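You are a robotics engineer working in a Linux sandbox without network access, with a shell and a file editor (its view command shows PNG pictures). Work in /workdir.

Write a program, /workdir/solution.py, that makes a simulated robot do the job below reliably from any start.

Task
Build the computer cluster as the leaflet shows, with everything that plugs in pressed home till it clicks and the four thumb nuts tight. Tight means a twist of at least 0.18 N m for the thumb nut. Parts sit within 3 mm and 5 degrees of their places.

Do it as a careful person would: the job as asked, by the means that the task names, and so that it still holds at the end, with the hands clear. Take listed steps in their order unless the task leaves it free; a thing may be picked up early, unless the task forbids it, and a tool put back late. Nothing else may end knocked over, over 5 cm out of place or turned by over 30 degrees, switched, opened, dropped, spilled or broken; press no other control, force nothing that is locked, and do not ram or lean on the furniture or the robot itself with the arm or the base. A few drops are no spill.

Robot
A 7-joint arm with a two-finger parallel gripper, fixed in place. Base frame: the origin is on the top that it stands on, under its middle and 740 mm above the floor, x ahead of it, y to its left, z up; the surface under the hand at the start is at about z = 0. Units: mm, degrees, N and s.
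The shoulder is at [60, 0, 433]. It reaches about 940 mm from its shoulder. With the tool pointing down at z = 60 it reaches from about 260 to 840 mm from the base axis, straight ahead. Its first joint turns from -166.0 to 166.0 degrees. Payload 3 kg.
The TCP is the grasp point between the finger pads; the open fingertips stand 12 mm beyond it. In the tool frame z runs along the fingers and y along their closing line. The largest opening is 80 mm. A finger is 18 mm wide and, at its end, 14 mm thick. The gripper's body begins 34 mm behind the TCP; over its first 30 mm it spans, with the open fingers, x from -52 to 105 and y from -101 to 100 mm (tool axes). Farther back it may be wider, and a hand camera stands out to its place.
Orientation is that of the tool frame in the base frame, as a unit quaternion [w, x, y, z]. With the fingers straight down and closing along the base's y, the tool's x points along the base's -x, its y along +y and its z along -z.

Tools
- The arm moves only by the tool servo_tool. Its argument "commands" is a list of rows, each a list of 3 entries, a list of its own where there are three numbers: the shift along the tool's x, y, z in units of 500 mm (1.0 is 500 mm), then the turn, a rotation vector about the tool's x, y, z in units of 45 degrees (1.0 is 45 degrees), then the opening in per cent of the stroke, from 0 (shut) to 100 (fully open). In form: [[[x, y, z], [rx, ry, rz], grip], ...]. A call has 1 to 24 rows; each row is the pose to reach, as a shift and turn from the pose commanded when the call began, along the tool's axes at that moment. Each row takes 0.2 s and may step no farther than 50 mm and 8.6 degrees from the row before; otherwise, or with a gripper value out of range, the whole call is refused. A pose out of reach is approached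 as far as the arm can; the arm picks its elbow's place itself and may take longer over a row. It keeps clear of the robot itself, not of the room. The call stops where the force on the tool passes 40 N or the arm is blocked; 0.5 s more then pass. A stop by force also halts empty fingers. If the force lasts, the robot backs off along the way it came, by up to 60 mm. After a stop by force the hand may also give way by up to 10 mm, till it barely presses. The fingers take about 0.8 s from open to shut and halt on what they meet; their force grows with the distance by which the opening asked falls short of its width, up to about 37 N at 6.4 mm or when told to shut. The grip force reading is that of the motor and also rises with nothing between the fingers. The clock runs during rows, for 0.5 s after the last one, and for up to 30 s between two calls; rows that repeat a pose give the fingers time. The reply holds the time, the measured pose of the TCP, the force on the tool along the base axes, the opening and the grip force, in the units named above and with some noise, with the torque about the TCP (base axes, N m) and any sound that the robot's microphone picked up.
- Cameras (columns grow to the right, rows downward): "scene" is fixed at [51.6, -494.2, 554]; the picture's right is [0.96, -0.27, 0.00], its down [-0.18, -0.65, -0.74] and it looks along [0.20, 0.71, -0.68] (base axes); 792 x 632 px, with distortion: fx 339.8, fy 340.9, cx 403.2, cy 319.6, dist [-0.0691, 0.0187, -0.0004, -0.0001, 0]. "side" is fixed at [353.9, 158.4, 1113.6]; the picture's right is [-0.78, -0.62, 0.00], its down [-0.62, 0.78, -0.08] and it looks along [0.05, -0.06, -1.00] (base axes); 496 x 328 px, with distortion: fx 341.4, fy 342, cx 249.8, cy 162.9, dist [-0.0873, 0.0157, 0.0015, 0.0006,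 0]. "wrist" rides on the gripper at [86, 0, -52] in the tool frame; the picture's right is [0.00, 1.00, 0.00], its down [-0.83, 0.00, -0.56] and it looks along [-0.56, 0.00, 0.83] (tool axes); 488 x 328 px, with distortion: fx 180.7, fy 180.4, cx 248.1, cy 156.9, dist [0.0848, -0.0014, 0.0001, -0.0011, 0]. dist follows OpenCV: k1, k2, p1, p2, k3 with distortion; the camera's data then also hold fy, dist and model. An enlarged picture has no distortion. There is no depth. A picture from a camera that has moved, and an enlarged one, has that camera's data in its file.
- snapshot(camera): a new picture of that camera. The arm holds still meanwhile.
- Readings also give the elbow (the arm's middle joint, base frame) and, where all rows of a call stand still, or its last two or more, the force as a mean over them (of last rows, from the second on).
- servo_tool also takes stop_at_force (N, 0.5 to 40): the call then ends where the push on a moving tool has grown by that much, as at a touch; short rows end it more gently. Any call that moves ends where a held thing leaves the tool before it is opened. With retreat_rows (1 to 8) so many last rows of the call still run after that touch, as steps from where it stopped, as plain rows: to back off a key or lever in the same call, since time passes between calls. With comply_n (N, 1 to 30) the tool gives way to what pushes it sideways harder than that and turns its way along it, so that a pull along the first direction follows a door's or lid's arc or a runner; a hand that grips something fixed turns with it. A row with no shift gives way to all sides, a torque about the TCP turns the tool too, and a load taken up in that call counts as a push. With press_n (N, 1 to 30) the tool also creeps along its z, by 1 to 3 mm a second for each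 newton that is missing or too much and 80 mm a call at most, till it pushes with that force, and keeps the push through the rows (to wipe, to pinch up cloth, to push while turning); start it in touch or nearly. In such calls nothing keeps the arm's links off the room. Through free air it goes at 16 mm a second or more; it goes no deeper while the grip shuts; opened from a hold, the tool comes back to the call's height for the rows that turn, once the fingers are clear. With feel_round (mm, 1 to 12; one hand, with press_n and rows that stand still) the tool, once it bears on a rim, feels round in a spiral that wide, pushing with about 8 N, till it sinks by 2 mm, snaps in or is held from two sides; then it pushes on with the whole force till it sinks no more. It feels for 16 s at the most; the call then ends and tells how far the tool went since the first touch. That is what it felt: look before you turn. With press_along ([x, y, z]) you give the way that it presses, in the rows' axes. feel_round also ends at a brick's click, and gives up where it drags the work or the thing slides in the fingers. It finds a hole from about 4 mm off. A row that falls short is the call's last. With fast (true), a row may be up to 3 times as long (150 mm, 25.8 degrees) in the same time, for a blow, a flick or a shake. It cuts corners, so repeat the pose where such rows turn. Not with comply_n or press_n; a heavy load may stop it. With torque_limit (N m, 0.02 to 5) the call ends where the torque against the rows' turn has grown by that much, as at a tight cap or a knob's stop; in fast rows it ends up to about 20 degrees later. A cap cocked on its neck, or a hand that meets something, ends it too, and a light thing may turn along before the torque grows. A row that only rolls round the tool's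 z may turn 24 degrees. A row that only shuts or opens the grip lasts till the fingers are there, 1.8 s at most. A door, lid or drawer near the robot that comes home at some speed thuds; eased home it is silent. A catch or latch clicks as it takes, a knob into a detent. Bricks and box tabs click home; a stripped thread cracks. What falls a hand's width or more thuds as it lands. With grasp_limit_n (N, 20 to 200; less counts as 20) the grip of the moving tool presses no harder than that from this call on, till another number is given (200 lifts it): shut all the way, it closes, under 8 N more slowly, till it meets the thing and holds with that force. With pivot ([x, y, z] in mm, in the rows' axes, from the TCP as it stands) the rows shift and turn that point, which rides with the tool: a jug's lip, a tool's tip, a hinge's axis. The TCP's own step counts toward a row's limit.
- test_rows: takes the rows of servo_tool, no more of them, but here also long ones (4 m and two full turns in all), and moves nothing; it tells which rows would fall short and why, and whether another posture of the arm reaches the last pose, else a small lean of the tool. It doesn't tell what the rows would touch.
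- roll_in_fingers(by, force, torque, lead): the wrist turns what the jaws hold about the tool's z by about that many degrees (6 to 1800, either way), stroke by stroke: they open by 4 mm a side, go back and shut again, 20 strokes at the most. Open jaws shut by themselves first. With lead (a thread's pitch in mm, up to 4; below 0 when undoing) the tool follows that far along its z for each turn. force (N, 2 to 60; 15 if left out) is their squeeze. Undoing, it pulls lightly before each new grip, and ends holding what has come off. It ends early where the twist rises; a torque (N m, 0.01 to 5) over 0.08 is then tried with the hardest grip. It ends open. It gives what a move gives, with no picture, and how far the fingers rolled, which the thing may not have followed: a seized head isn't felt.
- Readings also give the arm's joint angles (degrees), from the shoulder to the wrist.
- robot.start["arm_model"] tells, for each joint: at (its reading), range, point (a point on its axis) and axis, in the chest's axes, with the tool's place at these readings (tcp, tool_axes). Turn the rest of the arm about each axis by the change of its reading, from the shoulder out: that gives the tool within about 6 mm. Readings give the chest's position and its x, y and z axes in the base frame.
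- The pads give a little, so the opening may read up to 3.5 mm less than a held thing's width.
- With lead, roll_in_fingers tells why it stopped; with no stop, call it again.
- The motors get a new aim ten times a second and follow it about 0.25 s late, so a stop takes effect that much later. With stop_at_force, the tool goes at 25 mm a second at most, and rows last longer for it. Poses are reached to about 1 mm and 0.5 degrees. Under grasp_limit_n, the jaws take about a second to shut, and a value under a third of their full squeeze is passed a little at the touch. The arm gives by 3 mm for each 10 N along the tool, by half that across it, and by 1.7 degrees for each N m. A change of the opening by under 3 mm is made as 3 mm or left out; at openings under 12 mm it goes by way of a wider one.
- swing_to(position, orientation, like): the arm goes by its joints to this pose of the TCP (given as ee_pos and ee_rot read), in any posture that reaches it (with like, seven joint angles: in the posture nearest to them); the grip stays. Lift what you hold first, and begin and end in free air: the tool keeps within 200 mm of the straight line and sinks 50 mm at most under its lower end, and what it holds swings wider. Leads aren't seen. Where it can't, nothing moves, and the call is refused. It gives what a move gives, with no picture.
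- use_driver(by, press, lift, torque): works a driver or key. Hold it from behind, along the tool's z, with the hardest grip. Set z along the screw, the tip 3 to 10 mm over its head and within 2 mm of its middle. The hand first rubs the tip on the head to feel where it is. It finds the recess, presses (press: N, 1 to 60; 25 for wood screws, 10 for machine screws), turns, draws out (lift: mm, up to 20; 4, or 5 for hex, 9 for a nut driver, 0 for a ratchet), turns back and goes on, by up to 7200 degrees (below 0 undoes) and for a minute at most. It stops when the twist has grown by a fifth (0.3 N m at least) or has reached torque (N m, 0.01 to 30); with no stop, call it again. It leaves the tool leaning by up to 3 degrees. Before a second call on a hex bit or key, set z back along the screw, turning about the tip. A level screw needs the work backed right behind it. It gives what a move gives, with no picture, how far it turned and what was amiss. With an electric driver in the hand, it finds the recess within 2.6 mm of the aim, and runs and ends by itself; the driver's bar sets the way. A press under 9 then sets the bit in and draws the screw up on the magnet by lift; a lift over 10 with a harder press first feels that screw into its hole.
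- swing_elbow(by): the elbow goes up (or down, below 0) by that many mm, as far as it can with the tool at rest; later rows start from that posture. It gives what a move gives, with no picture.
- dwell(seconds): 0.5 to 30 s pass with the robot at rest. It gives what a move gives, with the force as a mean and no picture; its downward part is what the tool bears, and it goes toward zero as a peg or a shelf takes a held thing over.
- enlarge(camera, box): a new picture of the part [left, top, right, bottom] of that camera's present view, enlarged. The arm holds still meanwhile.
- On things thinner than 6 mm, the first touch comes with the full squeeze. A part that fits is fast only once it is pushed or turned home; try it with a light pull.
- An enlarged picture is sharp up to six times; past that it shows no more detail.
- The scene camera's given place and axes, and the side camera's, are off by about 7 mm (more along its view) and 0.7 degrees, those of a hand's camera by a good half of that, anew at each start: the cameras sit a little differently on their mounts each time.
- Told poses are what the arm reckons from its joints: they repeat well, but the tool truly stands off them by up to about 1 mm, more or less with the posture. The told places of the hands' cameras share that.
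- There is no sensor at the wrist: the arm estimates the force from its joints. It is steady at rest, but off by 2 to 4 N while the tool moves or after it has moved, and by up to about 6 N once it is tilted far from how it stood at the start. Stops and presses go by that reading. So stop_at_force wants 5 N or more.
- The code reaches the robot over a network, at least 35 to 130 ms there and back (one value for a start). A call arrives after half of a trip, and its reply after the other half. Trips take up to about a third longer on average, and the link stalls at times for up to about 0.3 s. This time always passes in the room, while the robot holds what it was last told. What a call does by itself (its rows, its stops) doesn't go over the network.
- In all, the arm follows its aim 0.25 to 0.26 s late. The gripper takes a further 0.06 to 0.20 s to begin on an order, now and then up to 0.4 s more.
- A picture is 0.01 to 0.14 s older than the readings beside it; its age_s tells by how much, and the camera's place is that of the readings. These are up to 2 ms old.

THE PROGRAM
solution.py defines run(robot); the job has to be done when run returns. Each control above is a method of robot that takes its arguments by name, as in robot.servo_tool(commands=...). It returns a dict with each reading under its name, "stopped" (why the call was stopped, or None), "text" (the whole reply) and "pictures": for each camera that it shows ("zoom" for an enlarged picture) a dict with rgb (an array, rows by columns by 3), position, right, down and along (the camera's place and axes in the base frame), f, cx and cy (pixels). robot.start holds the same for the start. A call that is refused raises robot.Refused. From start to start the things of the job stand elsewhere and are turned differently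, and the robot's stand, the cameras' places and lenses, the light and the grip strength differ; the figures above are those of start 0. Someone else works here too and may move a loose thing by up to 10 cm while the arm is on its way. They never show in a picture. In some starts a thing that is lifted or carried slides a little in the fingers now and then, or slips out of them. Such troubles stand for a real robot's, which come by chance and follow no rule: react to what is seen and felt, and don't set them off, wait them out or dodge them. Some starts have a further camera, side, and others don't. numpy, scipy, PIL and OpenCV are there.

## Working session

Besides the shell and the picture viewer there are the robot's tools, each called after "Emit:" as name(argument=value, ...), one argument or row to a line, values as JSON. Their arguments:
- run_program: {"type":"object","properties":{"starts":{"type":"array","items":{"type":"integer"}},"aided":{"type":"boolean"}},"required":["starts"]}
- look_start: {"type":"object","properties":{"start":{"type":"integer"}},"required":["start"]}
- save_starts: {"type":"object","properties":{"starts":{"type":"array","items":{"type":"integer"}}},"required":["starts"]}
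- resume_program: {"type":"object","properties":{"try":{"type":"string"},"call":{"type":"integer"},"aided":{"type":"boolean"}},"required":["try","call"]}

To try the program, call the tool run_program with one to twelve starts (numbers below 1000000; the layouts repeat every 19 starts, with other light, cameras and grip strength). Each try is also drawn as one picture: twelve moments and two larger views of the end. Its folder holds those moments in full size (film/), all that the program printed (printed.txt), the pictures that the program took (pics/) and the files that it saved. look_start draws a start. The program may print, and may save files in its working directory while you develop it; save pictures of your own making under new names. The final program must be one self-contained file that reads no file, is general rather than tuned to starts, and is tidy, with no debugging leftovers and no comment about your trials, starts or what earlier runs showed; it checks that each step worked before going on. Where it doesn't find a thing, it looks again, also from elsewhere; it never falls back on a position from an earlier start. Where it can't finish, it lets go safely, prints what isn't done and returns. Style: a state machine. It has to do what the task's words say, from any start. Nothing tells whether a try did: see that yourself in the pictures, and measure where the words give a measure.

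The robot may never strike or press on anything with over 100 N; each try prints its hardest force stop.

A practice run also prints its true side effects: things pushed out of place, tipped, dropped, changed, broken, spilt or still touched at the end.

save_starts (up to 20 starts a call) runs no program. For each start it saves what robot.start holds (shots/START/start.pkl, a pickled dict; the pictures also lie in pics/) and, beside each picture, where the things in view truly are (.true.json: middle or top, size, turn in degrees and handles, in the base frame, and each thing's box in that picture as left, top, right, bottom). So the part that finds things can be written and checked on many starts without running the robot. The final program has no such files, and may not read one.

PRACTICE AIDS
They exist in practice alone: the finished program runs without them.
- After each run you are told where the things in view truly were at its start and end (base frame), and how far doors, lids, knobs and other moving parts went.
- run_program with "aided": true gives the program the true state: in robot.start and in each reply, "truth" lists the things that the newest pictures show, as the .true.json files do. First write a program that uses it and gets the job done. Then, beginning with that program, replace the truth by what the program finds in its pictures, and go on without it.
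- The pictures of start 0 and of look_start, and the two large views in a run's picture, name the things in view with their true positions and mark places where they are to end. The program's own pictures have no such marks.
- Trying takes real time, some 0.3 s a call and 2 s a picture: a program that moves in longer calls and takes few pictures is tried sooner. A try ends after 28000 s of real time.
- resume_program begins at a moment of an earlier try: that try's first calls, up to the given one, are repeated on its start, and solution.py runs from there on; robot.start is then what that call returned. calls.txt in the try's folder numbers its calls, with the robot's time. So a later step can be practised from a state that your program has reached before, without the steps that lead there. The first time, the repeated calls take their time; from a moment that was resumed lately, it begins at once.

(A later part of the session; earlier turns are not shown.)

```bash
cd /workdir/dev; cat p9_job.py
```

```text
# ----------------------------------------------------------------------------- the job

STOCK = [{"deck": 1}, {"base": 1}, {"card tray": 1}, {"power tray": 1}, *({colour: 1} for colour in CARD_COLOURS),
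         {"nut": 4}, {"fuse": 1}, {"drive": 4, "power": 1}, {"spacer": 4}]
SPACER_FOOT = BOARD_SEAT + BOARD_TOP
DECK_FOOT = SPACER_FOOT + 60
NUT_FOOT = DECK_FOOT + DECK_TOP
STATIONS = [[(x, -170) for x in (300, 0, -300)], [(x, -330) for x in (-450, -150, 150, 450)], [(x, 0) for x in (480, 280, -280, -480)]]
LOOKOUTS = [(400, 100, 0), (350, -250, 0), (250, 400, 0)]
PITCH, THREAD_START, RUN_DOWN, TIGHT = 1.0, 7.0, 1500, 0.22
ROLL_READING = "joints allow a turn about the tool's z of"
PATIENCE = 60


def leaflet_steps(room):
    """The steps in their order, each a list of a kind of part and its site."""
    def socket(kind, place):
        return kind, Site("goal", board, shift(*place, SOCKET_TOP) @ alike(kind), -MODELS[kind].lo[2])

    def on_studs(kind, at):
        return kind, Site("goal", base, at @ alike(kind), STUD_TOP - at[2, 3], roll=15 * (kind == "nut"))

    (base,), (board,) = room.of("base"), room.of("board")
    side = max(HALF_TURNS, key=lambda side: (base.at @ side)[:, 1] @ room.table[:, 1])
    return [[on_studs("board", side @ shift(z=BOARD_SEAT))],
            [socket(colour, place) for colour, place in CARD_SOCKETS.items()],
            [socket("drive", place) for place in DRIVE_SOCKETS],
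            [socket("fuse", FUSE_SOCKET)], [socket("power", POWER_SOCKET)],
            [on_studs("spacer", shift(*stud, SPACER_FOOT)) for stud in STUDS],
            [on_studs("deck", shift(z=DECK_FOOT))],
            [on_studs("nut", shift(*stud, NUT_FOOT)) for stud in STUDS]]


class Builder(Worker):
    """The state machine. Each state is a method that gives the next one."""

    def __init__(self, robot):
        super().__init__(robot)
        self.steps, self.thing, self.goals, self.move, self.stop = [], None, [], None, None
        self.calibrated, self.first_views, self.lost, self.flaws = False, [], [], []
        self.surveys, self.searches, self.attempts, self.troubles = 0, 0, 0, 0

    def run(self, state):
        while state:
            mark(self, state)
            try:
                state = state()
            except (Fault, self.robot.Refused) as fault:
                log('FAULT', fault)
                self.troubles += 1
                state = self.recover if self.troubles < PATIENCE + 20 else None
        self.report()

    # --- learning where things are

    def rise(self):
        self.glide(moved(self.tool, 100 * EZ))
        return self.choose

    def balance(self, views):
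        self.white = table_colour(views)
        for view in views:
            view.prepare(self.white, self.room.hidden)
        return views

    def find_leaflet(self):
        """The leaflet shows where the table is."""
        self.first_views = self.survey(np.array(LOOKOUTS[self.troubles % len(LOOKOUTS)]), 2, self.room.places(25), 2000)
        if not self.first_views or not self.find({"leaflet": 1}, self.balance(self.first_views)):
            raise Fault("the leaflet was not seen")
        return self.choose

    def survey_table(self):
        """Pictures of the whole table, from other stations each time."""
        stations = STATIONS[self.surveys % len(STATIONS)]
        self.surveys += 1
        return [view for station in stations for view in self.survey(carry(self.room.table, [*station, 0]), 5, self.room.places(25))]

    def take_stock(self):
        """Finds the board, calibrates the camera on it, and then finds all the rest."""
        self.room.things = self.room.of("stand", "leaflet")
        views = self.balance(self.survey_table())
        if not self.find({"board": 1}, views) or not self.calibrate(*self.room.of("board")):
            raise Fault("the board was not seen well")
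        self.calibrated = True
        for view in views + self.first_views:
            view.aim(self.mount)
        leaflet, = self.room.of("leaflet")
        for _ in range(2):
            leaflet.at = judged("leaflet", leaflet.at, self.first_views, []).at
            log('leaflet', leaflet.at[:3, 3], heading(leaflet.at[:, 0]), judged("leaflet", leaflet.at, self.first_views, []).score)
        leaflet.doubt, self.first_views = DOUBT / 2, []
        for wanted in STOCK:
            self.find(wanted, views, 2 if "spacer" in wanted else 1)
        return self.choose

    def missing(self):
        """How many things of each kind aren't known."""
        return sum(map(Counter, STOCK), Counter(board=1)) - Counter(thing.kind for thing in self.room.things)

    def search_table(self):
        self.searches += 1
        views = self.survey_table()
        for kind, count in self.missing().items():
            self.find({kind: count}, views, len(rests_of(kind)))
        return self.choose

    def search_near(self):
        """Looks for a thing round where it was last. One that is fixed and doesn't show elsewhere is still there."""
        def places(step):
            found = self.room.places(step)
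            return found[np.linalg.norm((found - middle)[:, :2], axis=1) < 190]

        thing = self.lost[-1]
        middle, aside = thing.middle, 90 * unit(np.cross(EZ, thing.middle - self.chain.shoulder))
        views = [view for station in (middle - aside, middle + aside) for view in self.survey(station, 5, places(25))]
        self.lost.pop()
        if not self.find({thing.kind: 1}, views, len(rests_of(thing.kind)), places) and not thing.loose:
            self.absent.remove(thing)
            self.room.things.append(thing)
            thing.doubt = 0.0
        return self.choose

    def lose(self, thing):
        """Takes a thing out of the room. If it was really seen there, it will be looked for near by."""
        self.room.things.remove(thing)
        self.absent.append(thing)
        self.lost += [thing] * int(thing.score > FAIR or not thing.loose)
        self.troubles += 1

    def inspect(self):
        if not self.look_closely(self.thing):
            self.lose(self.thing)
        return self.choose

    # --- deciding

    def open_sites(self):
        """For each step that is not done, what is left of it."""
        filled = [thing.site for thing in self.room.things + self.absent]
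        return [left for step in self.steps for left in [[(kind, site) for kind, site in step if site not in filled]] if left]

    def choose(self):
        """Finds what to do next: to look for something, or to move a part of the present step or what is in its way."""
        room = self.room
        if self.steps and not self.open_sites() or self.troubles > PATIENCE:
            return None
        if not self.calibrated:
            return self.take_stock if room.of("leaflet") else self.find_leaflet
        if self.lost:
            return self.search_near
        self.thing = next((thing for thing in room.things if thing.loose and thing.score < 0.55), None)
        if self.thing:
            return self.inspect
        if self.missing() and self.surveys < 2:
            return self.search_table
        if room.of("base") and room.of("board"):
            self.steps = self.steps or leaflet_steps(room)
            parts = [thing for thing in room.of(*dict(self.open_sites()[0])) if thing.loose]
            parts.sort(key=lambda part: (len(part.failed) // 2, not part.site, len(room.over(part)), -part.moves, part.doubt, -part.score))
            state = next(filter(None, map(self.prepare, parts)), None)
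            if state:
                return state
        if self.missing() and self.searches < len(STATIONS):
            return self.search_table
        self.thing = next((thing for thing in room.things if thing.doubt and thing.kind not in ("stand", "leaflet")), None)
        return self.inspect if self.thing else self.push

    def push(self):
        """Slides a part that can't be taken where it lies some way aside."""
        wanted = dict(self.open_sites()[0]) if self.steps else {}
        for self.thing in [thing for thing in self.room.of(*wanted) if thing.loose and not thing.site and thing.moves < 6]:
            path, q = plan_push(self.room, self.thing, self.q) or (None, None)
            if q is not None:
                self.thing.moves += 1
                self.set_jaws(0)
                self.travel(path[0], q)
                if not self.glide(path[2], 10, stop_at_force=8)["stopped"]:
                    self.glide(path[-1], 5, stop_at_force=10)
                    self.thing.at = moved(self.thing.at, 0.9 * (self.tool - path[2])[:3, 3])
                self.glide(moved(self.tool, 0.15 * (path[2] - path[-1])[:3, 3] + HOVER * EZ), 15)
                self.distrust([self.thing, *self.room.near(self.thing, 20)])
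                return self.choose
        return self.uncover

    def uncover(self):
        """While something is missing, moves the things that lie highest, as it may be under them."""
        covers = [thing for thing in self.room.things if thing.loose and not thing.moves and not thing.site and self.missing()]
        covers.sort(key=lambda thing: -np.sort(thing.corners[:, 2])[3])
        state = next(filter(None, (self.prepare(thing, aside=True) for thing in covers[:4])), None)
        self.searches = len(STATIONS) - 1
        return state

    def prepare(self, thing, waiting=(), aside=False):
        """The state that gets a thing on its way, or first deals with what hinders that. None if there is none."""
        room, waiting = self.room, (*waiting, thing)
        if thing.doubt:
            self.thing = thing
            return self.inspect
        for other in room.over(thing):
            state = other not in waiting and self.prepare(other, waiting)
            if state:
                return state
        goals = [] if aside else [site for kind, site in self.open_sites()[0] if kind == thing.kind][:1]
        while len(waiting) < 7:
            move = next_move(room, thing, goals, self.q, waiting)
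            if not move:
                break
            host = move.stops[1].site.host
            if host and room.uppermost(host).doubt:
                return self.prepare(room.uppermost(host))
            blockers = [other for stop in move.stops for other in stop.blockers]
            if not blockers:
                self.thing, self.goals, self.move = thing, goals, move
                return self.pick
            state = self.prepare(blockers[0], waiting)
            if state:
                return state
            waiting += (blockers[0],)
        return None

    # --- moving a thing

    def hover(self, at, grip, height):
        tool = at @ grip
        return moved(tool, way_up(tool) * height)

    def pick(self):
        thing, (_, grip, self.width, (start, self.stop)) = self.thing, self.move
        log('PICK', thing.kind, describe(self.move))
        thing.at, self.attempts = start.at, 0
        thing.failed.append(grip)
        self.set_jaws(self.width + 2 * PLAY)
        self.travel(self.hover(thing.at, grip, HOVER), start.q)
        at, support = self.glance(thing, (2, 2, 0.3, 0.3, 0.3, 2))
        if support < 0.33 or np.linalg.norm(carry(at, thing.model.middle) - thing.middle) > 3.5:
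            raise Fault(f"the {thing.kind} is not where it was")
        self.settle(self.hover(at, grip, 22), stop_at_force=10)
        if self.glide(at @ grip, rest=1, stop_at_force=10)["stopped"] and apart(self.tool, at @ grip)[0] > 1.5:
            raise Fault("the fingers met something")
        off = twist(inverse(at @ grip) @ self.tool)
        log('at grip', off)
        self.set_jaws(0)
        self.distrust(self.room.near(thing, 4))
        thing.at, thing.site, self.taken = at, None, grip @ untwist(off * [1, 0, 1, 0, 1, 0])
        self.load = thing, self.taken
        if abs(self.opening - self.width + 1) > 3:
            raise Fault(f"the fingers did not close on the {thing.kind}")
        self.glide(moved(self.tool, way_up(self.tool) * HOVER), 10)
        return self.replan if self.feel_load() else self.bring

    def distrust(self, things):
        for thing in things:
            thing.doubt = DOUBT if thing.loose else thing.doubt

    def replan(self):
        """Finds where the thing in the hand can go as it is held now; after some attempts it is only put down."""
        thing, grip = self.load
        self.attempts += 1
        goals = self.goals if self.attempts < 4 and self.troubles <= PATIENCE else []
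        move = next_move(self.room, thing, goals, self.q, self.room.things, Grips([grip], [self.width], [0.0], [0]))
        if not move or self.attempts > 7:
            self.stop = Stop(Site("table", None, []), moved(thing.at, -thing.corners[:, 2].min() * EZ), self.q, [])
            return self.put_down
        self.stop, = move.stops
        log('REPLAN', thing.kind, describe(move))
        return self.bring

    def bring(self):
        self.travel(self.hover(self.stop.at, self.load[1], self.stop.site.depth + HOVER), self.stop.q)
        if self.stop.site.host:
            return self.align
        return self.replan if self.feel_load() and self.attempts < 7 else self.put_down

    def put_down(self):
        thing, grip = self.load
        if not self.glide(self.hover(self.stop.at, grip, 8), 20, stop_at_force=10)["stopped"]:
            self.glide(self.hover(self.stop.at, grip, -0.5), 2, stop_at_force=6)
        thing.moves += 1
        return self.release

    def align(self):
        """Closes in on the site, with the load and the host in the same camera's view."""
        room, thing, site = self.room, self.load[0], self.stop.site
        plate, doubt = room.uppermost(site.host), (1.5, 1.5, 0.4, 0.1, 0.1, 0.5)
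        local = min(site.local, key=lambda local: np.abs(site.host.at @ local - self.stop.at).sum())
        span = np.maximum(thing.model.hi - thing.model.middle, 30) + 10
        for height in (25, 4):
            self.settle(site.host.at @ local @ shift(z=site.depth + height) @ self.load[1], stop_at_force=10)
            if self.feel_load():
                return self.replan
            around = carry(site.host.at @ local, lattice([-span[0], span[0]], [-span[1], span[1]], [0, site.depth]))
            view, spot = self.picture_of(around), around.mean(0)
            if height > 20:
                at, support = self.match(plate, view, spot, doubt, aside=4)
                if support < 0.25 and self.attempts < 4 and len(thing.failed) < 3:
                    plate.doubt, self.attempts = DOUBT, 4
                    raise Fault(f"the {plate.kind} is not where it was")
                room.shift(plate, at if support > 0.25 else plate.at)
            if height < 20 or plate is not site.host:
                at, support = self.match(site.host, view, spot, doubt, 1.5)
                room.shift(site.host, at if support > 0.25 else site.host.at)
        self.stop = self.stop._replace(at=site.host.at @ local)
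        return self.insert

    def standoff(self):
        """How high the load is above its site."""
        log('   standoff', twist(inverse(self.stop.at) @ self.tool @ inverse(self.load[1])), self.reply['force'])
        return (inverse(self.stop.at) @ self.tool @ inverse(self.load[1]))[2, 3]

    def insert(self):
        """Lowers the load into its site, feels for the opening if it meets the rim, and presses a plug home."""
        (thing, grip), site = self.load, self.stop.site
        plug, down = site.use == "goal" and thing.kind in PLUGS, (-self.stop.at[:3, 2] @ self.tool[:3, :3]).tolist()
        rim = site.depth - 1.2 if plug else THREAD_START if thing.kind == "nut" else 1.5
        self.settle(self.stop.at @ shift(z=site.depth + 2) @ grip, stop_at_force=10)
        self.glide(self.stop.at @ grip, 2, stop_at_force=6)
        if self.standoff() > rim:
            self.wait(4, press_n=28 if plug else 10, feel_round=3, press_along=down)
            log('felt', self.reply['text'][self.reply['text'].find('chest axes') + 60:][:300].replace('\n', ' | '))
        for force in (26, 30) * plug:
            if not self.reply.get("heard") and self.standoff() > 0:
                self.wait(12, press_n=force, press_along=down)
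        self.check_load()
        clicked = plug and self.reply.get("heard")
        if not clicked and site.use == "holder":
            self.feel_load([site.host])
        if self.standoff() > (3 if clicked else 1.2 if plug else rim + 0.5):
            self.glide(self.hover(self.stop.at, grip, site.depth + 30), 5)
            raise Fault(f"the {thing.kind} did not go in")
        thing.site = site
        return self.tighten if thing.kind == "nut" else self.release

    def roll_room(self, way):
        """How far the hand can roll, one way or the other."""
        limit, q, roll = np.max(way * np.array(self.reply.get(ROLL_READING, (90, -90)))), self.q[None], 0
        things = [thing for thing in self.room.things if thing.root is not self.load[0].root]
        while roll + 15 <= min(limit, 265):
            tool = (self.tool @ turn(EZ, way * (roll + 10)))[None]
            q = self.chain.solve(tool, q, 3)[0]
            gaps = self.room.hand_gaps(tool, self.width + 2 * PLAY, things, 12)
            if min(self.room.arm_gap(q)[0] - 3, gaps.pop(None)[0] + 12, *(gap[0] - 3 for gap in gaps.values())) < 0:
                break
            roll += 10
        return way * roll

    def tighten(self):
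        """Screws the nut down, stroke by stroke, till three in a row meet the twist at once."""
        turned, stalls = 0.0, 0
        for _ in range(90):
            stroke = self.roll_room(1)
            gained = self.roll(stroke, np.clip(self.standoff(), 0, stroke / 360 * PITCH), torque_limit=TIGHT)
            turned, stalls = turned + gained, stalls + 1 if self.reply["stopped"] and gained < 25 else 0
            log('stroke', stroke, round(gained), round(turned), stalls, self.reply['torque'][2])
            if stalls > 2 and turned > RUN_DOWN or turned > 3 * RUN_DOWN:
                break
            if stalls > 2:
                self.set_jaws(self.width + 2 * PLAY)
                self.roll(self.roll_room(1))
                self.set_jaws(0)
                turned += self.roll(self.roll_room(-1))
                continue
            self.set_jaws(self.width + 2 * PLAY)
            self.roll(self.roll_room(-1))
            self.set_jaws(0)
            self.check_load()
        self.flaws += ["a thumb nut did not come tight"] * (stalls < 3)
        return self.release

    def release(self):
        (thing, grip), site = self.load, self.stop.site
        thing.at, self.load = self.stop.at if thing.site else self.tool @ inverse(grip), None
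        self.set_jaws(self.width + 2 * site.play)
        log('opened', twist(inverse(self.stop.at @ grip) @ self.tool)[:3], self.reply['force'])
        self.glide(moved(self.tool, way_up(self.tool) * (site.depth + HOVER)), 15)
        thing.doubt = DOUBT if thing.loose or thing.kind in FURNITURE else 0.0
        if site.use == "holder":
            thing.at = thing.at @ shift(z=-DROP)
            at, support = self.glance(thing, (1.5, 1.5, 0.5, 1, 1, 2))
            thing.at, thing.doubt = (at, 0.0) if support > 0.5 else (thing.at, DOUBT)
        if site.host and self.attempts < 4:
            thing.failed, self.searches = thing.failed[:-1], 0
        return self.choose

    def recover(self):
        """Backs away, and distrusts what was known of the thing in work."""
        if self.load and abs(self.opening - self.width + 1) > 3:
            thing, grip = self.load
            thing.at, thing.site, self.load = self.tool @ inverse(grip), None, None
            self.lose(thing)
            self.distrust(other for other in self.room.things if other.distance(thing.middle * [1, 1, 0]) < 60)
            self.set_jaws(max(self.opening, self.width) + 2 * PLAY)
        if self.room.air(self.tool[None], self.opening, self.load)[0] < 15:
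            self.glide(moved(self.tool, way_up(self.tool) * HOVER), 10, stop_at_force=15)
        if self.load:
            self.feel_load()
            return self.replan
        self.distrust([self.thing] if self.thing else [])
        return self.choose

    def report(self):
        left = Counter(kind for step in self.open_sites() for kind, _ in step)
        flaws = self.flaws + [f"{count} x {kind} not built in" for kind, count in left.items()]
        flaws += ["the board or the base was not found"] * (not self.steps)
        print("Not done: " + "; ".join(flaws) if flaws else "The cluster is built.")


def run(robot):
    builder = Builder(robot)
    builder.run(builder.rise)
```

```bash
cd /workdir/dev; cat p0_base.py p7_arm.py p8_eyes.py x_log.py
```

```text
"""Builds the computer cluster of the leaflet with one arm and its wrist camera.

Every thing on the table has a model made of boxes and cylinders. The models are fitted to the
wrist camera's pictures, and grips and paths are planned among them. Plug-in parts that lie flat
are first stood up in their tray's holder and then taken again from above.
Units are mm, degrees and N; a pose is a 4 x 4 matrix.
"""
import itertools
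from collections import Counter, namedtuple
from functools import cached_property, lru_cache

import cv2
import numpy as np
from scipy.optimize import least_squares
from scipy.sparse.csgraph import dijkstra
from scipy.spatial import ConvexHull
from scipy.spatial.transform import Rotation

cv2.setNumThreads(1)
EX, EY, EZ = AXES = np.eye(3)


# ----------------------------------------------------------------------------- poses

def unit(v):
    v = np.asarray(v, float)
    return v / np.maximum(np.linalg.norm(v, axis=-1, keepdims=True), 1e-9)


def pose(place=(0, 0, 0), axes=AXES):
    out = np.eye(4)
    out[:3, :3], out[:3, 3] = axes, place
    return out


def shift(x=0.0, y=0.0, z=0.0):
    return pose((x, y, z))


def turn(axis, degrees):
    return pose(axes=Rotation.from_rotvec(unit(axis) * np.radians(degrees)).as_matrix())


def flat(x, y, z, yaw):
    return shift(x, y, z) @ turn(EZ, yaw)


def inverse(t):
    return np.linalg.inv(t)


def carry(t, points):
    """Points as a pose carries them; with several poses, one set of points for each."""
    return np.asarray(points) @ np.swapaxes(t[..., :3, :3], -1, -2) + (t[:3, 3] if t.ndim == 2 else t[:, None, :3, 3])


def lowest(t, points):
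    """The height of the lowest of the carried points."""
    return (t[..., 2, :3] @ np.transpose(points)).min(-1) + t[..., 2, 3]


def moved(t, by):
    """The pose t, shifted along the base's axes."""
    return pose(t[:3, 3] + by, t[:3, :3])


def twist(t):
    """Shift and rotation vector of a pose."""
    return np.r_[t[:3, 3], Rotation.from_matrix(t[:3, :3]).as_rotvec(degrees=True)]


def untwist(v):
    return pose(v[:3], Rotation.from_rotvec(v[3:], degrees=True).as_matrix())


def apart(a, b):
    """Distance and angle between two poses."""
    v = twist(inverse(a) @ b)
    return np.linalg.norm(v[:3]), np.linalg.norm(v[3:])


def heading(v):
    return np.degrees(np.arctan2(v[1], v[0]))


def angle(a, b):
    return np.degrees(np.arccos(np.clip(np.dot(unit(a), unit(b)), -1, 1)))


def spread(lo, hi, step):
    """The middles of equal cells, no longer than step, from lo to hi."""
    n = max(1, int(np.ceil((hi - lo) / step)))
    return lo + (np.arange(n) + 0.5) * (hi - lo) / n


def lattice(*ranges):
    return np.stack(np.meshgrid(*ranges, indexing="ij"), -1).reshape(-1, len(ranges))


# ----------------------------------------------------------------------------- the robot's controls

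class Fault(Exception):
    """A step did not work."""


class Arm:
    """Sends the robot its orders and keeps its last readings."""

    def __init__(self, robot):
        self.robot, self.chain, self.grip = robot, Chain(robot.start), 100.0
        self.read(robot.start)
        self.lens = robot.start["pictures"]["wrist"]
        self.mount = np.eye(4)
        self.seat = inverse(self.tool) @ View(self.lens, self.mount, self.tool, self.opening).told
        self.still = True

    def read(self, reply):
        w, x, y, z = reply["ee_rot"]
        self.tool = pose(reply["ee_pos"], Rotation.from_quat([x, y, z, w]).as_matrix())
        self.q, self.opening = np.array(reply["joint angles"]), reply["grip_width"]
        self.reply, self.still = reply, False
        return reply

    def rows(self, twists, **how):
        commands = [[(v[:3] / 500).tolist(), (v[3:] / 45).tolist(), self.grip] for v in np.array(twists, float)]
        return self.read(self.robot.servo_tool(commands=commands, **how))

    def step(self, way, pace=40.0, rest=0, **how):
        """Moves straight by a twist in the tool's frame, pace mm to a row, and rests for some rows."""
        count = np.ceil(max(np.linalg.norm(way[:3]) / pace, np.linalg.norm(way[3:]) / min(8, pace / 2), 1))
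        count = int(min(count, 24 - rest))
        return self.rows([way * min(k / count, 1) for k in range(1, count + rest + 1)], **how)

    def glide(self, goal, pace=40.0, rest=0, **how):
        return self.step(twist(inverse(self.tool) @ goal), pace, rest, **how)

    def settle(self, goal, **how):
        """Moves to a pose, and corrects what the servo leaves of the way."""
        for _ in range(3):
            if np.all(np.array(apart(self.tool, goal)) < (0.15, 0.12)) or self.glide(goal, 20, 1, **how)["stopped"]:
                break

    def roll(self, degrees, advance=0.0, **how):
        """Turns the hand about its own axis while it advances along it. Gives how far it turned."""
        before, count = self.tool, int(np.ceil(abs(degrees) / 23)) or 1
        self.rows([np.array([0, 0, advance, 0, 0, degrees]) * k / count for k in range(1, count + 1)], **how)
        return (heading((inverse(before) @ self.tool)[:, 0]) - degrees / 2 + 180) % 360 - 180 + degrees / 2

    def wait(self, rows=1, **how):
        return self.rows(np.zeros((rows, 6)), **how)

    def set_jaws(self, opening, **how):
        self.grip = float(np.clip(100 * opening / STROKE, 0, 100))
        self.wait(2, **how)

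    def swing(self, goal, q, splits=3):
        """Goes by the joints to a pose in a posture; a swing that is refused is tried in halves. Gives whether it went."""
        x, y, z, w = Rotation.from_matrix(goal[:3, :3]).as_quat()
        try:
            self.read(self.robot.swing_to(position=goal[:3, 3].tolist(), orientation=[w, x, y, z], like=q.tolist()))
        except self.robot.Refused:
            middle = (self.q + q) / 2
            return splits > 0 and self.swing(self.chain.tool(middle), middle, splits - 1) and self.swing(goal, q, splits - 1)
        return not self.reply["stopped"] and apart(self.tool, goal)[0] < 10

    def pixel(self, points, tool):
        """Where points show in the camera's plain picture."""
        c = carry(inverse(tool @ self.seat @ self.mount), points)
        ray = c[..., :2] / np.maximum(c[..., 2:], 1)
        bulge = 1 + self.lens["dist"][0] * (ray * ray).sum(-1, keepdims=True)
        return ray * bulge * self.lens["f"] + [self.lens["cx"], self.lens["cy"]]

    def picture(self, pixel, zoom):
        """An enlarged picture round a pixel of the plain one."""
        if not self.still:
            self.wait()
        size = np.array(self.lens["rgb"].shape[1::-1])
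        half = size / np.clip(zoom, 1.05, 6) / 2
        middle = np.clip(pixel, half, size - half)
        box = np.r_[middle - half, middle + half].round().astype(int).tolist()
        reply = self.robot.enlarge(camera="wrist", box=box)
        self.still = True
        return View(reply["pictures"]["zoom"], self.mount, self.tool, self.opening)

    def picture_of(self, points):
        """The closest picture that holds all these points."""
        pixels, size = self.pixel(points, self.tool), self.lens["rgb"].shape[1::-1]
        lo, hi = np.clip(pixels.min(0), 0, size), np.clip(pixels.max(0), 0, size)
        return self.picture((lo + hi) / 2, (size / (hi - lo + 6)).min())


# ----------------------------------------------------------------------------- going and looking

class Worker(Arm):
    """The arm in its room: it gets about and looks at things."""

    def __init__(self, robot):
        super().__init__(robot)
        self.room, self.white, self.absent = Room(self.chain), None, []
        self.load, self.taken, self.width = None, None, 0.0

    def travel(self, goal, q):
        stops = self.room.route(self.q, q, self.opening, self.load)
        for stop, tool in [(stop, self.chain.tool(stop)) for stop in (stops or [])[:-1]] + [(q, goal)]:
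            there = stops is not None and self.swing(tool, stop)
            self.check_load()
            if not there:
                self.room.refused = np.vstack([self.room.refused, stop])
                raise Fault("the arm did not get through")

    def check_load(self):
        if self.load and self.opening < self.width - 4:
            raise Fault(f"the {self.load[0].kind} is not in the fingers")

    def picture(self, pixel, zoom):
        view = super().picture(pixel, zoom)
        view.prepare(self.white, self.room.hidden)
        return view

    def survey(self, station, tiles, places, reach=640):
        """Pictures of some places from high above a station, out to some reach; tiles of them fill the camera's width."""
        views, size = [], np.array(self.lens["rgb"].shape[1::-1])
        out = (station - self.chain.shoulder) * [1, 1, 0]
        eye = self.chain.shoulder * [1, 1, 0] + unit(out) * np.clip(np.linalg.norm(out), 330, 520) + 530 * EZ
        tools = [pointing(0 * EZ, heading(out) + roll) for roll in (-95, 0, 95)]
        tools = np.array([moved(tool, eye - (tool @ self.seat)[:3, 3]) for tool in tools])
        tools = tools[np.argsort(np.linalg.norm(tools[:, :3, 0] - self.tool[:3, 0], axis=1))]
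        places = places[~self.room.hidden(places, eye) & (np.linalg.norm((places - eye)[:, :2], axis=1) < reach)]
        pixels = np.array([self.pixel(places, tool) for tool in tools])
        aside = np.abs(pixels / size - [0.5, 0.4]).max(-1)
        for tool, row in zip(tools, aside):
            row += hand_at(STROKE).hides(carry(inverse(tool), places), self.seat[:3, 3], 4)
        covered = aside.min(0) > 0.5
        for k, tool in enumerate(tools):
            (q,), (cost,) = self.room.follow([[tool]], self.q)
            if cost == np.inf or (~covered & (aside.argmin(0) == k)).sum() < 3:
                continue
            self.travel(tool, q)
            for tile in lattice(*(spread(0, end, end / tiles) for end in size)):
                seen = (np.abs(pixels[k] - tile) <= size / tiles / 2).all(1) & (aside[k] < 1)
                if (seen & ~covered & (aside.argmin(0) == k)).sum() > 2:
                    views.append(self.picture(tile, 0.94 * tiles))
                    covered |= seen
        return views

    def look_round(self, points, height, count):
        """Pictures of some points from several sides, the TCP about height away from them."""
        middle, views = points.mean(0), []
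        tools = np.array([moved(lean @ pointing(height * EZ, yaw), middle) for lean in LEANS for yaw in range(0, 360, 45)])
        tools = tools[self.room.air(tools, self.opening, self.load) > 15]
        eyes = (tools @ self.seat)[:, :3, 3]
        cost = np.array([6 * self.room.hidden(points, eye).mean() for eye in eyes]) + 3 * (1 + tools[:, 2, 2])
        for _ in range(count):
            q, effort = self.room.follow(tools[:, None], self.q)
            best = np.argmin(cost + effort)
            if cost[best] + effort[best] == np.inf:
                raise Fault("no place to look from")
            self.travel(tools[best], q[best])
            views.append(self.picture_of(points))
            cost += np.array([max(0, 36 - angle(eye - middle, eyes[best] - middle)) / 6 for eye in eyes])
        return views

    def calibrate(self, board):
        """Finds how the camera sits on its mount, from pictures of the board."""
        model, views = board.model, self.look_round(board.corners, 250, 4) + self.look_round(board.corners, 150, 4)
        for reach in (10.0, 3.0, 1.5):
            marks, fits = model.corners * [0.6, 0.6, 1], []
            for view in views:
                at = polish(model, board.at, [view], (reach / 2,) * 3 + (0.01, 0.01, reach / 5), 0.4 * reach) if reach > 5 else board.at
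                at, support = fit(model, at, [view], (30, 30, 30, 1, 1, 30), min(reach, 4))
                fits.append((view.project(carry(at, marks)), support / view.scale(board.middle)))

            def errors(x):
                at, rows = board.at @ untwist(x[6:]), []
                for view, (pixels, weight) in zip(views, fits):
                    view.aim(untwist(x[:6]))
                    rows += list(weight * (view.project(carry(at, marks)) - pixels).ravel())
                return np.r_[rows, x[:6] / [20, 20, 20, 2, 2, 2], 0.5 * carry(at, model.corners[::2])[:, 2]]

            x = least_squares(errors, np.r_[twist(self.mount), np.zeros(6)], loss="soft_l1", f_scale=0.2).x
            miss = np.median(np.abs(errors(x)))
            self.mount, board.at = untwist(x[:6]), board.at @ untwist(x[6:])
        log('calib', x[:6], miss, np.array([w * v.scale(board.middle) for v, (_, w) in zip(views, fits)]))
        return miss < 0.4

    def find(self, wanted, views, rests=1, places=None):
        """Adds to the room the things of some kinds that these pictures show; one that was absent is the same again."""
        room, places = self.room, places or self.room.places
        for view in views:
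            view.discount(room.things)
        plates = [] if set(wanted) & set(FURNITURE) else room.things
        found = hunt(wanted, rests, lambda step: grounded(places(step), plates), views, room.things)
        for new in found:
            thing = next((old for old in self.absent if old.kind == new.kind), new)
            self.absent = [old for old in self.absent if old is not thing]
            room.things.append(thing)
            sides = HALF_TURNS if thing.kind in ("base", "deck") else [UPRIGHT]
            room.shift(thing, min((new.at @ side for side in sides), key=lambda at: apart(at, thing.at)[1]))
            thing.score, thing.doubt = new.score, DOUBT
        return found

    def look_closely(self, thing):
        """Measures a thing anew from near by. Gives whether it is still about where it was believed to be."""
        kind, model, others = thing.kind, thing.model, self.room.but(thing)
        if kind in FURNITURE:
            views = self.look_round(thing.corners, 200, 3)
            scatter = (3, 3, 2, 1.5, 1.5, 1.5) if thing.loose else (3, 3, 0.01, 0.01, 0.01, 1.5)
        else:
            views = self.look_round(thing.middle + lattice([-1, 1], [-1, 1], [0]) * (model.radius + 12), 125, 2)
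            scatter = (3, 3, 3, 5, 5, 5)
        for view in views:
            view.discount(others)
        if thing.site:
            at, support = fit(model, thing.at, views, (3, 3, 1, 0.3, 0.3, 2), 3, self.room.near(thing, 20))
            keep(f'close {kind}', views, [Thing(kind, at)])
            log('close in site', kind, round(support, 2), twist(inverse(thing.at) @ at))
            if support > 0.45:
                self.room.shift(thing, at)
                thing.doubt = 0.0
                return True
            thing.site = None if thing.loose else thing.site
        found = judged(kind, polish(model, thing.at, views, scatter, 2, lambda poses: oddness(kind, poses)), views, others)
        if found.score < SURE and thing.loose:
            found = best_of([found, recognise(kind, rests_of(kind), thing.middle, views, others)])
        keep(f'close {kind}', views, [found])
        log('close', kind, found.middle, round(found.score, 2), 'moved', np.array(apart(thing.at, found.at)), 'up', found.at[2])
        if found.score < (FAIR if thing.loose else 0.4):
            return False
        self.room.shift(thing, levelled(found))
        thing.doubt, thing.score = 0.0, max(found.score, SURE)
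        return True

    def match(self, thing, view, spot, doubt, reach=2.5, aside=0.0):
        """The pose of a thing that best fits one picture round a spot, and how well; it may lie some mm aside."""
        if self.load:
            self.load[0].at = self.tool @ inverse(self.load[1])
        covers = [other for other in self.room.but(thing) if other.distance(np.linspace(view.eye, spot, 5)).min() < 80]
        frame = pose(spot, thing.at[:3, :3] if thing.kind in FURNITURE else AXES)
        at, support = fit(thing.model, thing.at, [view], doubt, reach, covers, frame)
        for offset in lattice([-aside, 0, aside], [-aside, 0, aside], [0]):
            if offset.any() and support < 0.55:
                other, better = fit(thing.model, moved(thing.at, offset), [view], doubt, reach, covers, frame)
                at, support = (other, better) if better > support + 0.08 else (at, support)
        keep(f'glance {thing.kind}', [view], [Thing(thing.kind, at)] + ([self.load[0]] if self.load else []))
        log('glance', thing.kind, round(support, 2), carry(at @ inverse(thing.at), spot) - spot, twist(inverse(thing.at) @ at)[3:])
        return at, support

    def glance(self, thing, doubt):
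        """The same, for a new picture of the whole thing from where the hand is."""
        return self.match(thing, self.picture_of(thing.corners), thing.middle, doubt)

    def feel_load(self, covers=()):
        """Measures how the thing lies between the fingers. Gives whether it has slid there."""
        self.check_load()
        thing, at = self.load[0], self.tool @ inverse(self.taken)
        view, doubt = self.picture_of(carry(at, thing.model.corners)), (1.2, 0.3, 1.2, 0.4, 2, 0.4)
        thing.at, support = fit(thing.model, at, [view], doubt, 1.5, covers, self.tool)
        up, across = way_up(self.tool), self.tool[:3, 1]
        other = polish(thing.model, moved(at, -2 * up), [view], (1.5, 0.1, 4, 0.1, 6, 0.1), 1.5,
                       lambda poses: 0.004 * np.linalg.norm(carry(poses, [thing.model.middle])[:, 0] - thing.middle, axis=1),
                       np.array([np.cross(across, up), across, up]).T)
        other, better = fit(thing.model, other, [view], doubt, 2, covers, self.tool)
        way = np.linalg.norm(carry(other, thing.model.corners) - thing.corners, axis=1).max()
        slid = way > 1 and better > support + 0.04 + 0.005 * way
        if slid:
            thing.at, self.taken = other, inverse(other) @ self.tool
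        self.load = thing, inverse(thing.at) @ self.tool
        keep(f'load {thing.kind}', [view], [thing])
        log('load', thing.kind, np.array([support, better, way]), twist(inverse(self.tool) @ thing.at @ inverse(at) @ self.tool), self.opening, 'SLID' * int(slid))
        return slid


import pickle, time, os, io, glob, resource
np.set_printoptions(precision=2, suppress=True, linewidth=200)
LOG = open('log.txt', 'w'); T0 = time.time(); NOW = {'calls': 0, 'pics': 0, 'time': 0}
os.makedirs('k', exist_ok=True)
def log(*a):
    print(*a, file=LOG, flush=True)
def describe(m):
    out = f'{m.cost:.1f} w{m.width:.0f} tcp{np.round(m.grip[:3,3]).astype(int)} -> {m.stops[-1].site.use}'
    for st in m.stops:
        tool = st.at @ m.grip; out += f' {np.degrees(np.arccos(-tool[2,2].clip(-1,1)))*np.sign(tool[2,0]+1e-3):.0f}° {st.at[:3,3].round()}'
    return out
class Pk(pickle.Pickler):
    def persistent_id(self, o):
        if isinstance(o, Model): return ('model', next(k for k, m in MODELS.items() if m is o))
        if isinstance(o, type) and globals().get(o.__name__) is o and o.__module__ == Thing.__module__: return ('class', o.__name__)
        if isinstance(o, Timed): return ('robot', 0)
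class Up(pickle.Unpickler):
    def persistent_load(self, p):
        return MODELS[p[1]] if p[0] == 'model' else globals()[p[1]] if p[0] == 'class' else NOW['robot']
def keep(name, views, things):
    keys = ('rgb','f','centre','size','told','tool','opening','camera','eye','axes','white'); NOW['pics'] += 1
    pickle.dump(([{k: x for k, x in v.__dict__.items() if k in keys} for v in views], [(t.kind, t.at) for t in things],
                 [(t.kind, t.at) for t in NOW['builder'].room.things]), open(f"k/{NOW['pics']:04d}_{name.replace(' ', '_')}.pkl", 'wb'))
    print(f"[{NOW['pics']}]", end=' ', file=LOG)
def mark(builder, state):
    NOW['builder'] = builder
    log(f"== {state.__name__} call {NOW['calls']} t {NOW['time']:.0f} wall {time.time()-T0:.0f} cpu {time.process_time():.0f} {resource.getrusage(0).ru_maxrss//1000}MB")
    os.makedirs('ck', exist_ok=True)
    Pk(open(f"ck/{NOW['calls']}_{NOW['time']:.2f}_{NOW['pics']:04d}.pkl", 'wb')).dump((builder, state.__name__, NOW['calls'], builder.reply['ee_pos']))
class Timed:
    def __init__(self, robot):
        self.robot, self.start, self.Refused = robot, robot.start, robot.Refused
    def __getattr__(self, name):
        def call(**k):
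            try: r = getattr(self.robot, name)(**k)
            except self.Refused as e:
                log('   REFUSED', NOW['calls'], name, {n: np.round(x, 3).tolist() for n, x in k.items() if n != 'commands' and not isinstance(x, str)}, 'from', NOW['builder'].q, e); raise
            NOW['calls'] += 1
            NOW['time'] = r.get('time', NOW['time'])
            odd = {n: x for n, x in r.items() if x and n not in ('time','ee_pos','ee_rot','force','torque','grip_width','gripper_force','joint angles','elbow','chest position','chest axes','text','pictures','mean force') and not n.startswith(('joints allow', 'stops so far', 'stopped in'))}
            if odd: log('   !', NOW['calls'], name, {n: x for n, x in k.items() if n not in ('commands', 'position', 'orientation', 'like')}, {n: x[:60] if isinstance(x, str) else x for n, x in odd.items()}, r.get('force'))
            with open('replies.txt', 'a') as f: print(NOW['calls'], name, {n: x for n, x in k.items() if n != 'commands'}, np.array(k['commands'][-1][0]) * 500 if 'commands' in k else '', r['text'].replace('\n', ' | '), file=f)
            return r
        return call
plain_run = run
def run(robot):
    NOW['robot'] = Timed(robot); NOW['time'] = robot.start.get('time', 9)
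    if NOW['time'] < 1: return plain_run(NOW['robot'])
    f = sorted(glob.glob('/workdir/runs/%s/ck/%s_*.pkl' % RESUME))[-1]
    builder, state, NOW['calls'], place = Up(open(f, 'rb')).load()
    log('resumed', f); NOW['builder'] = builder
    for k, x in Builder.__dict__.get('FRESH', {}).items(): builder.__dict__.setdefault(k, x)
    if 'experiment' in globals(): return experiment(builder)
    builder.run(getattr(builder, state))
```

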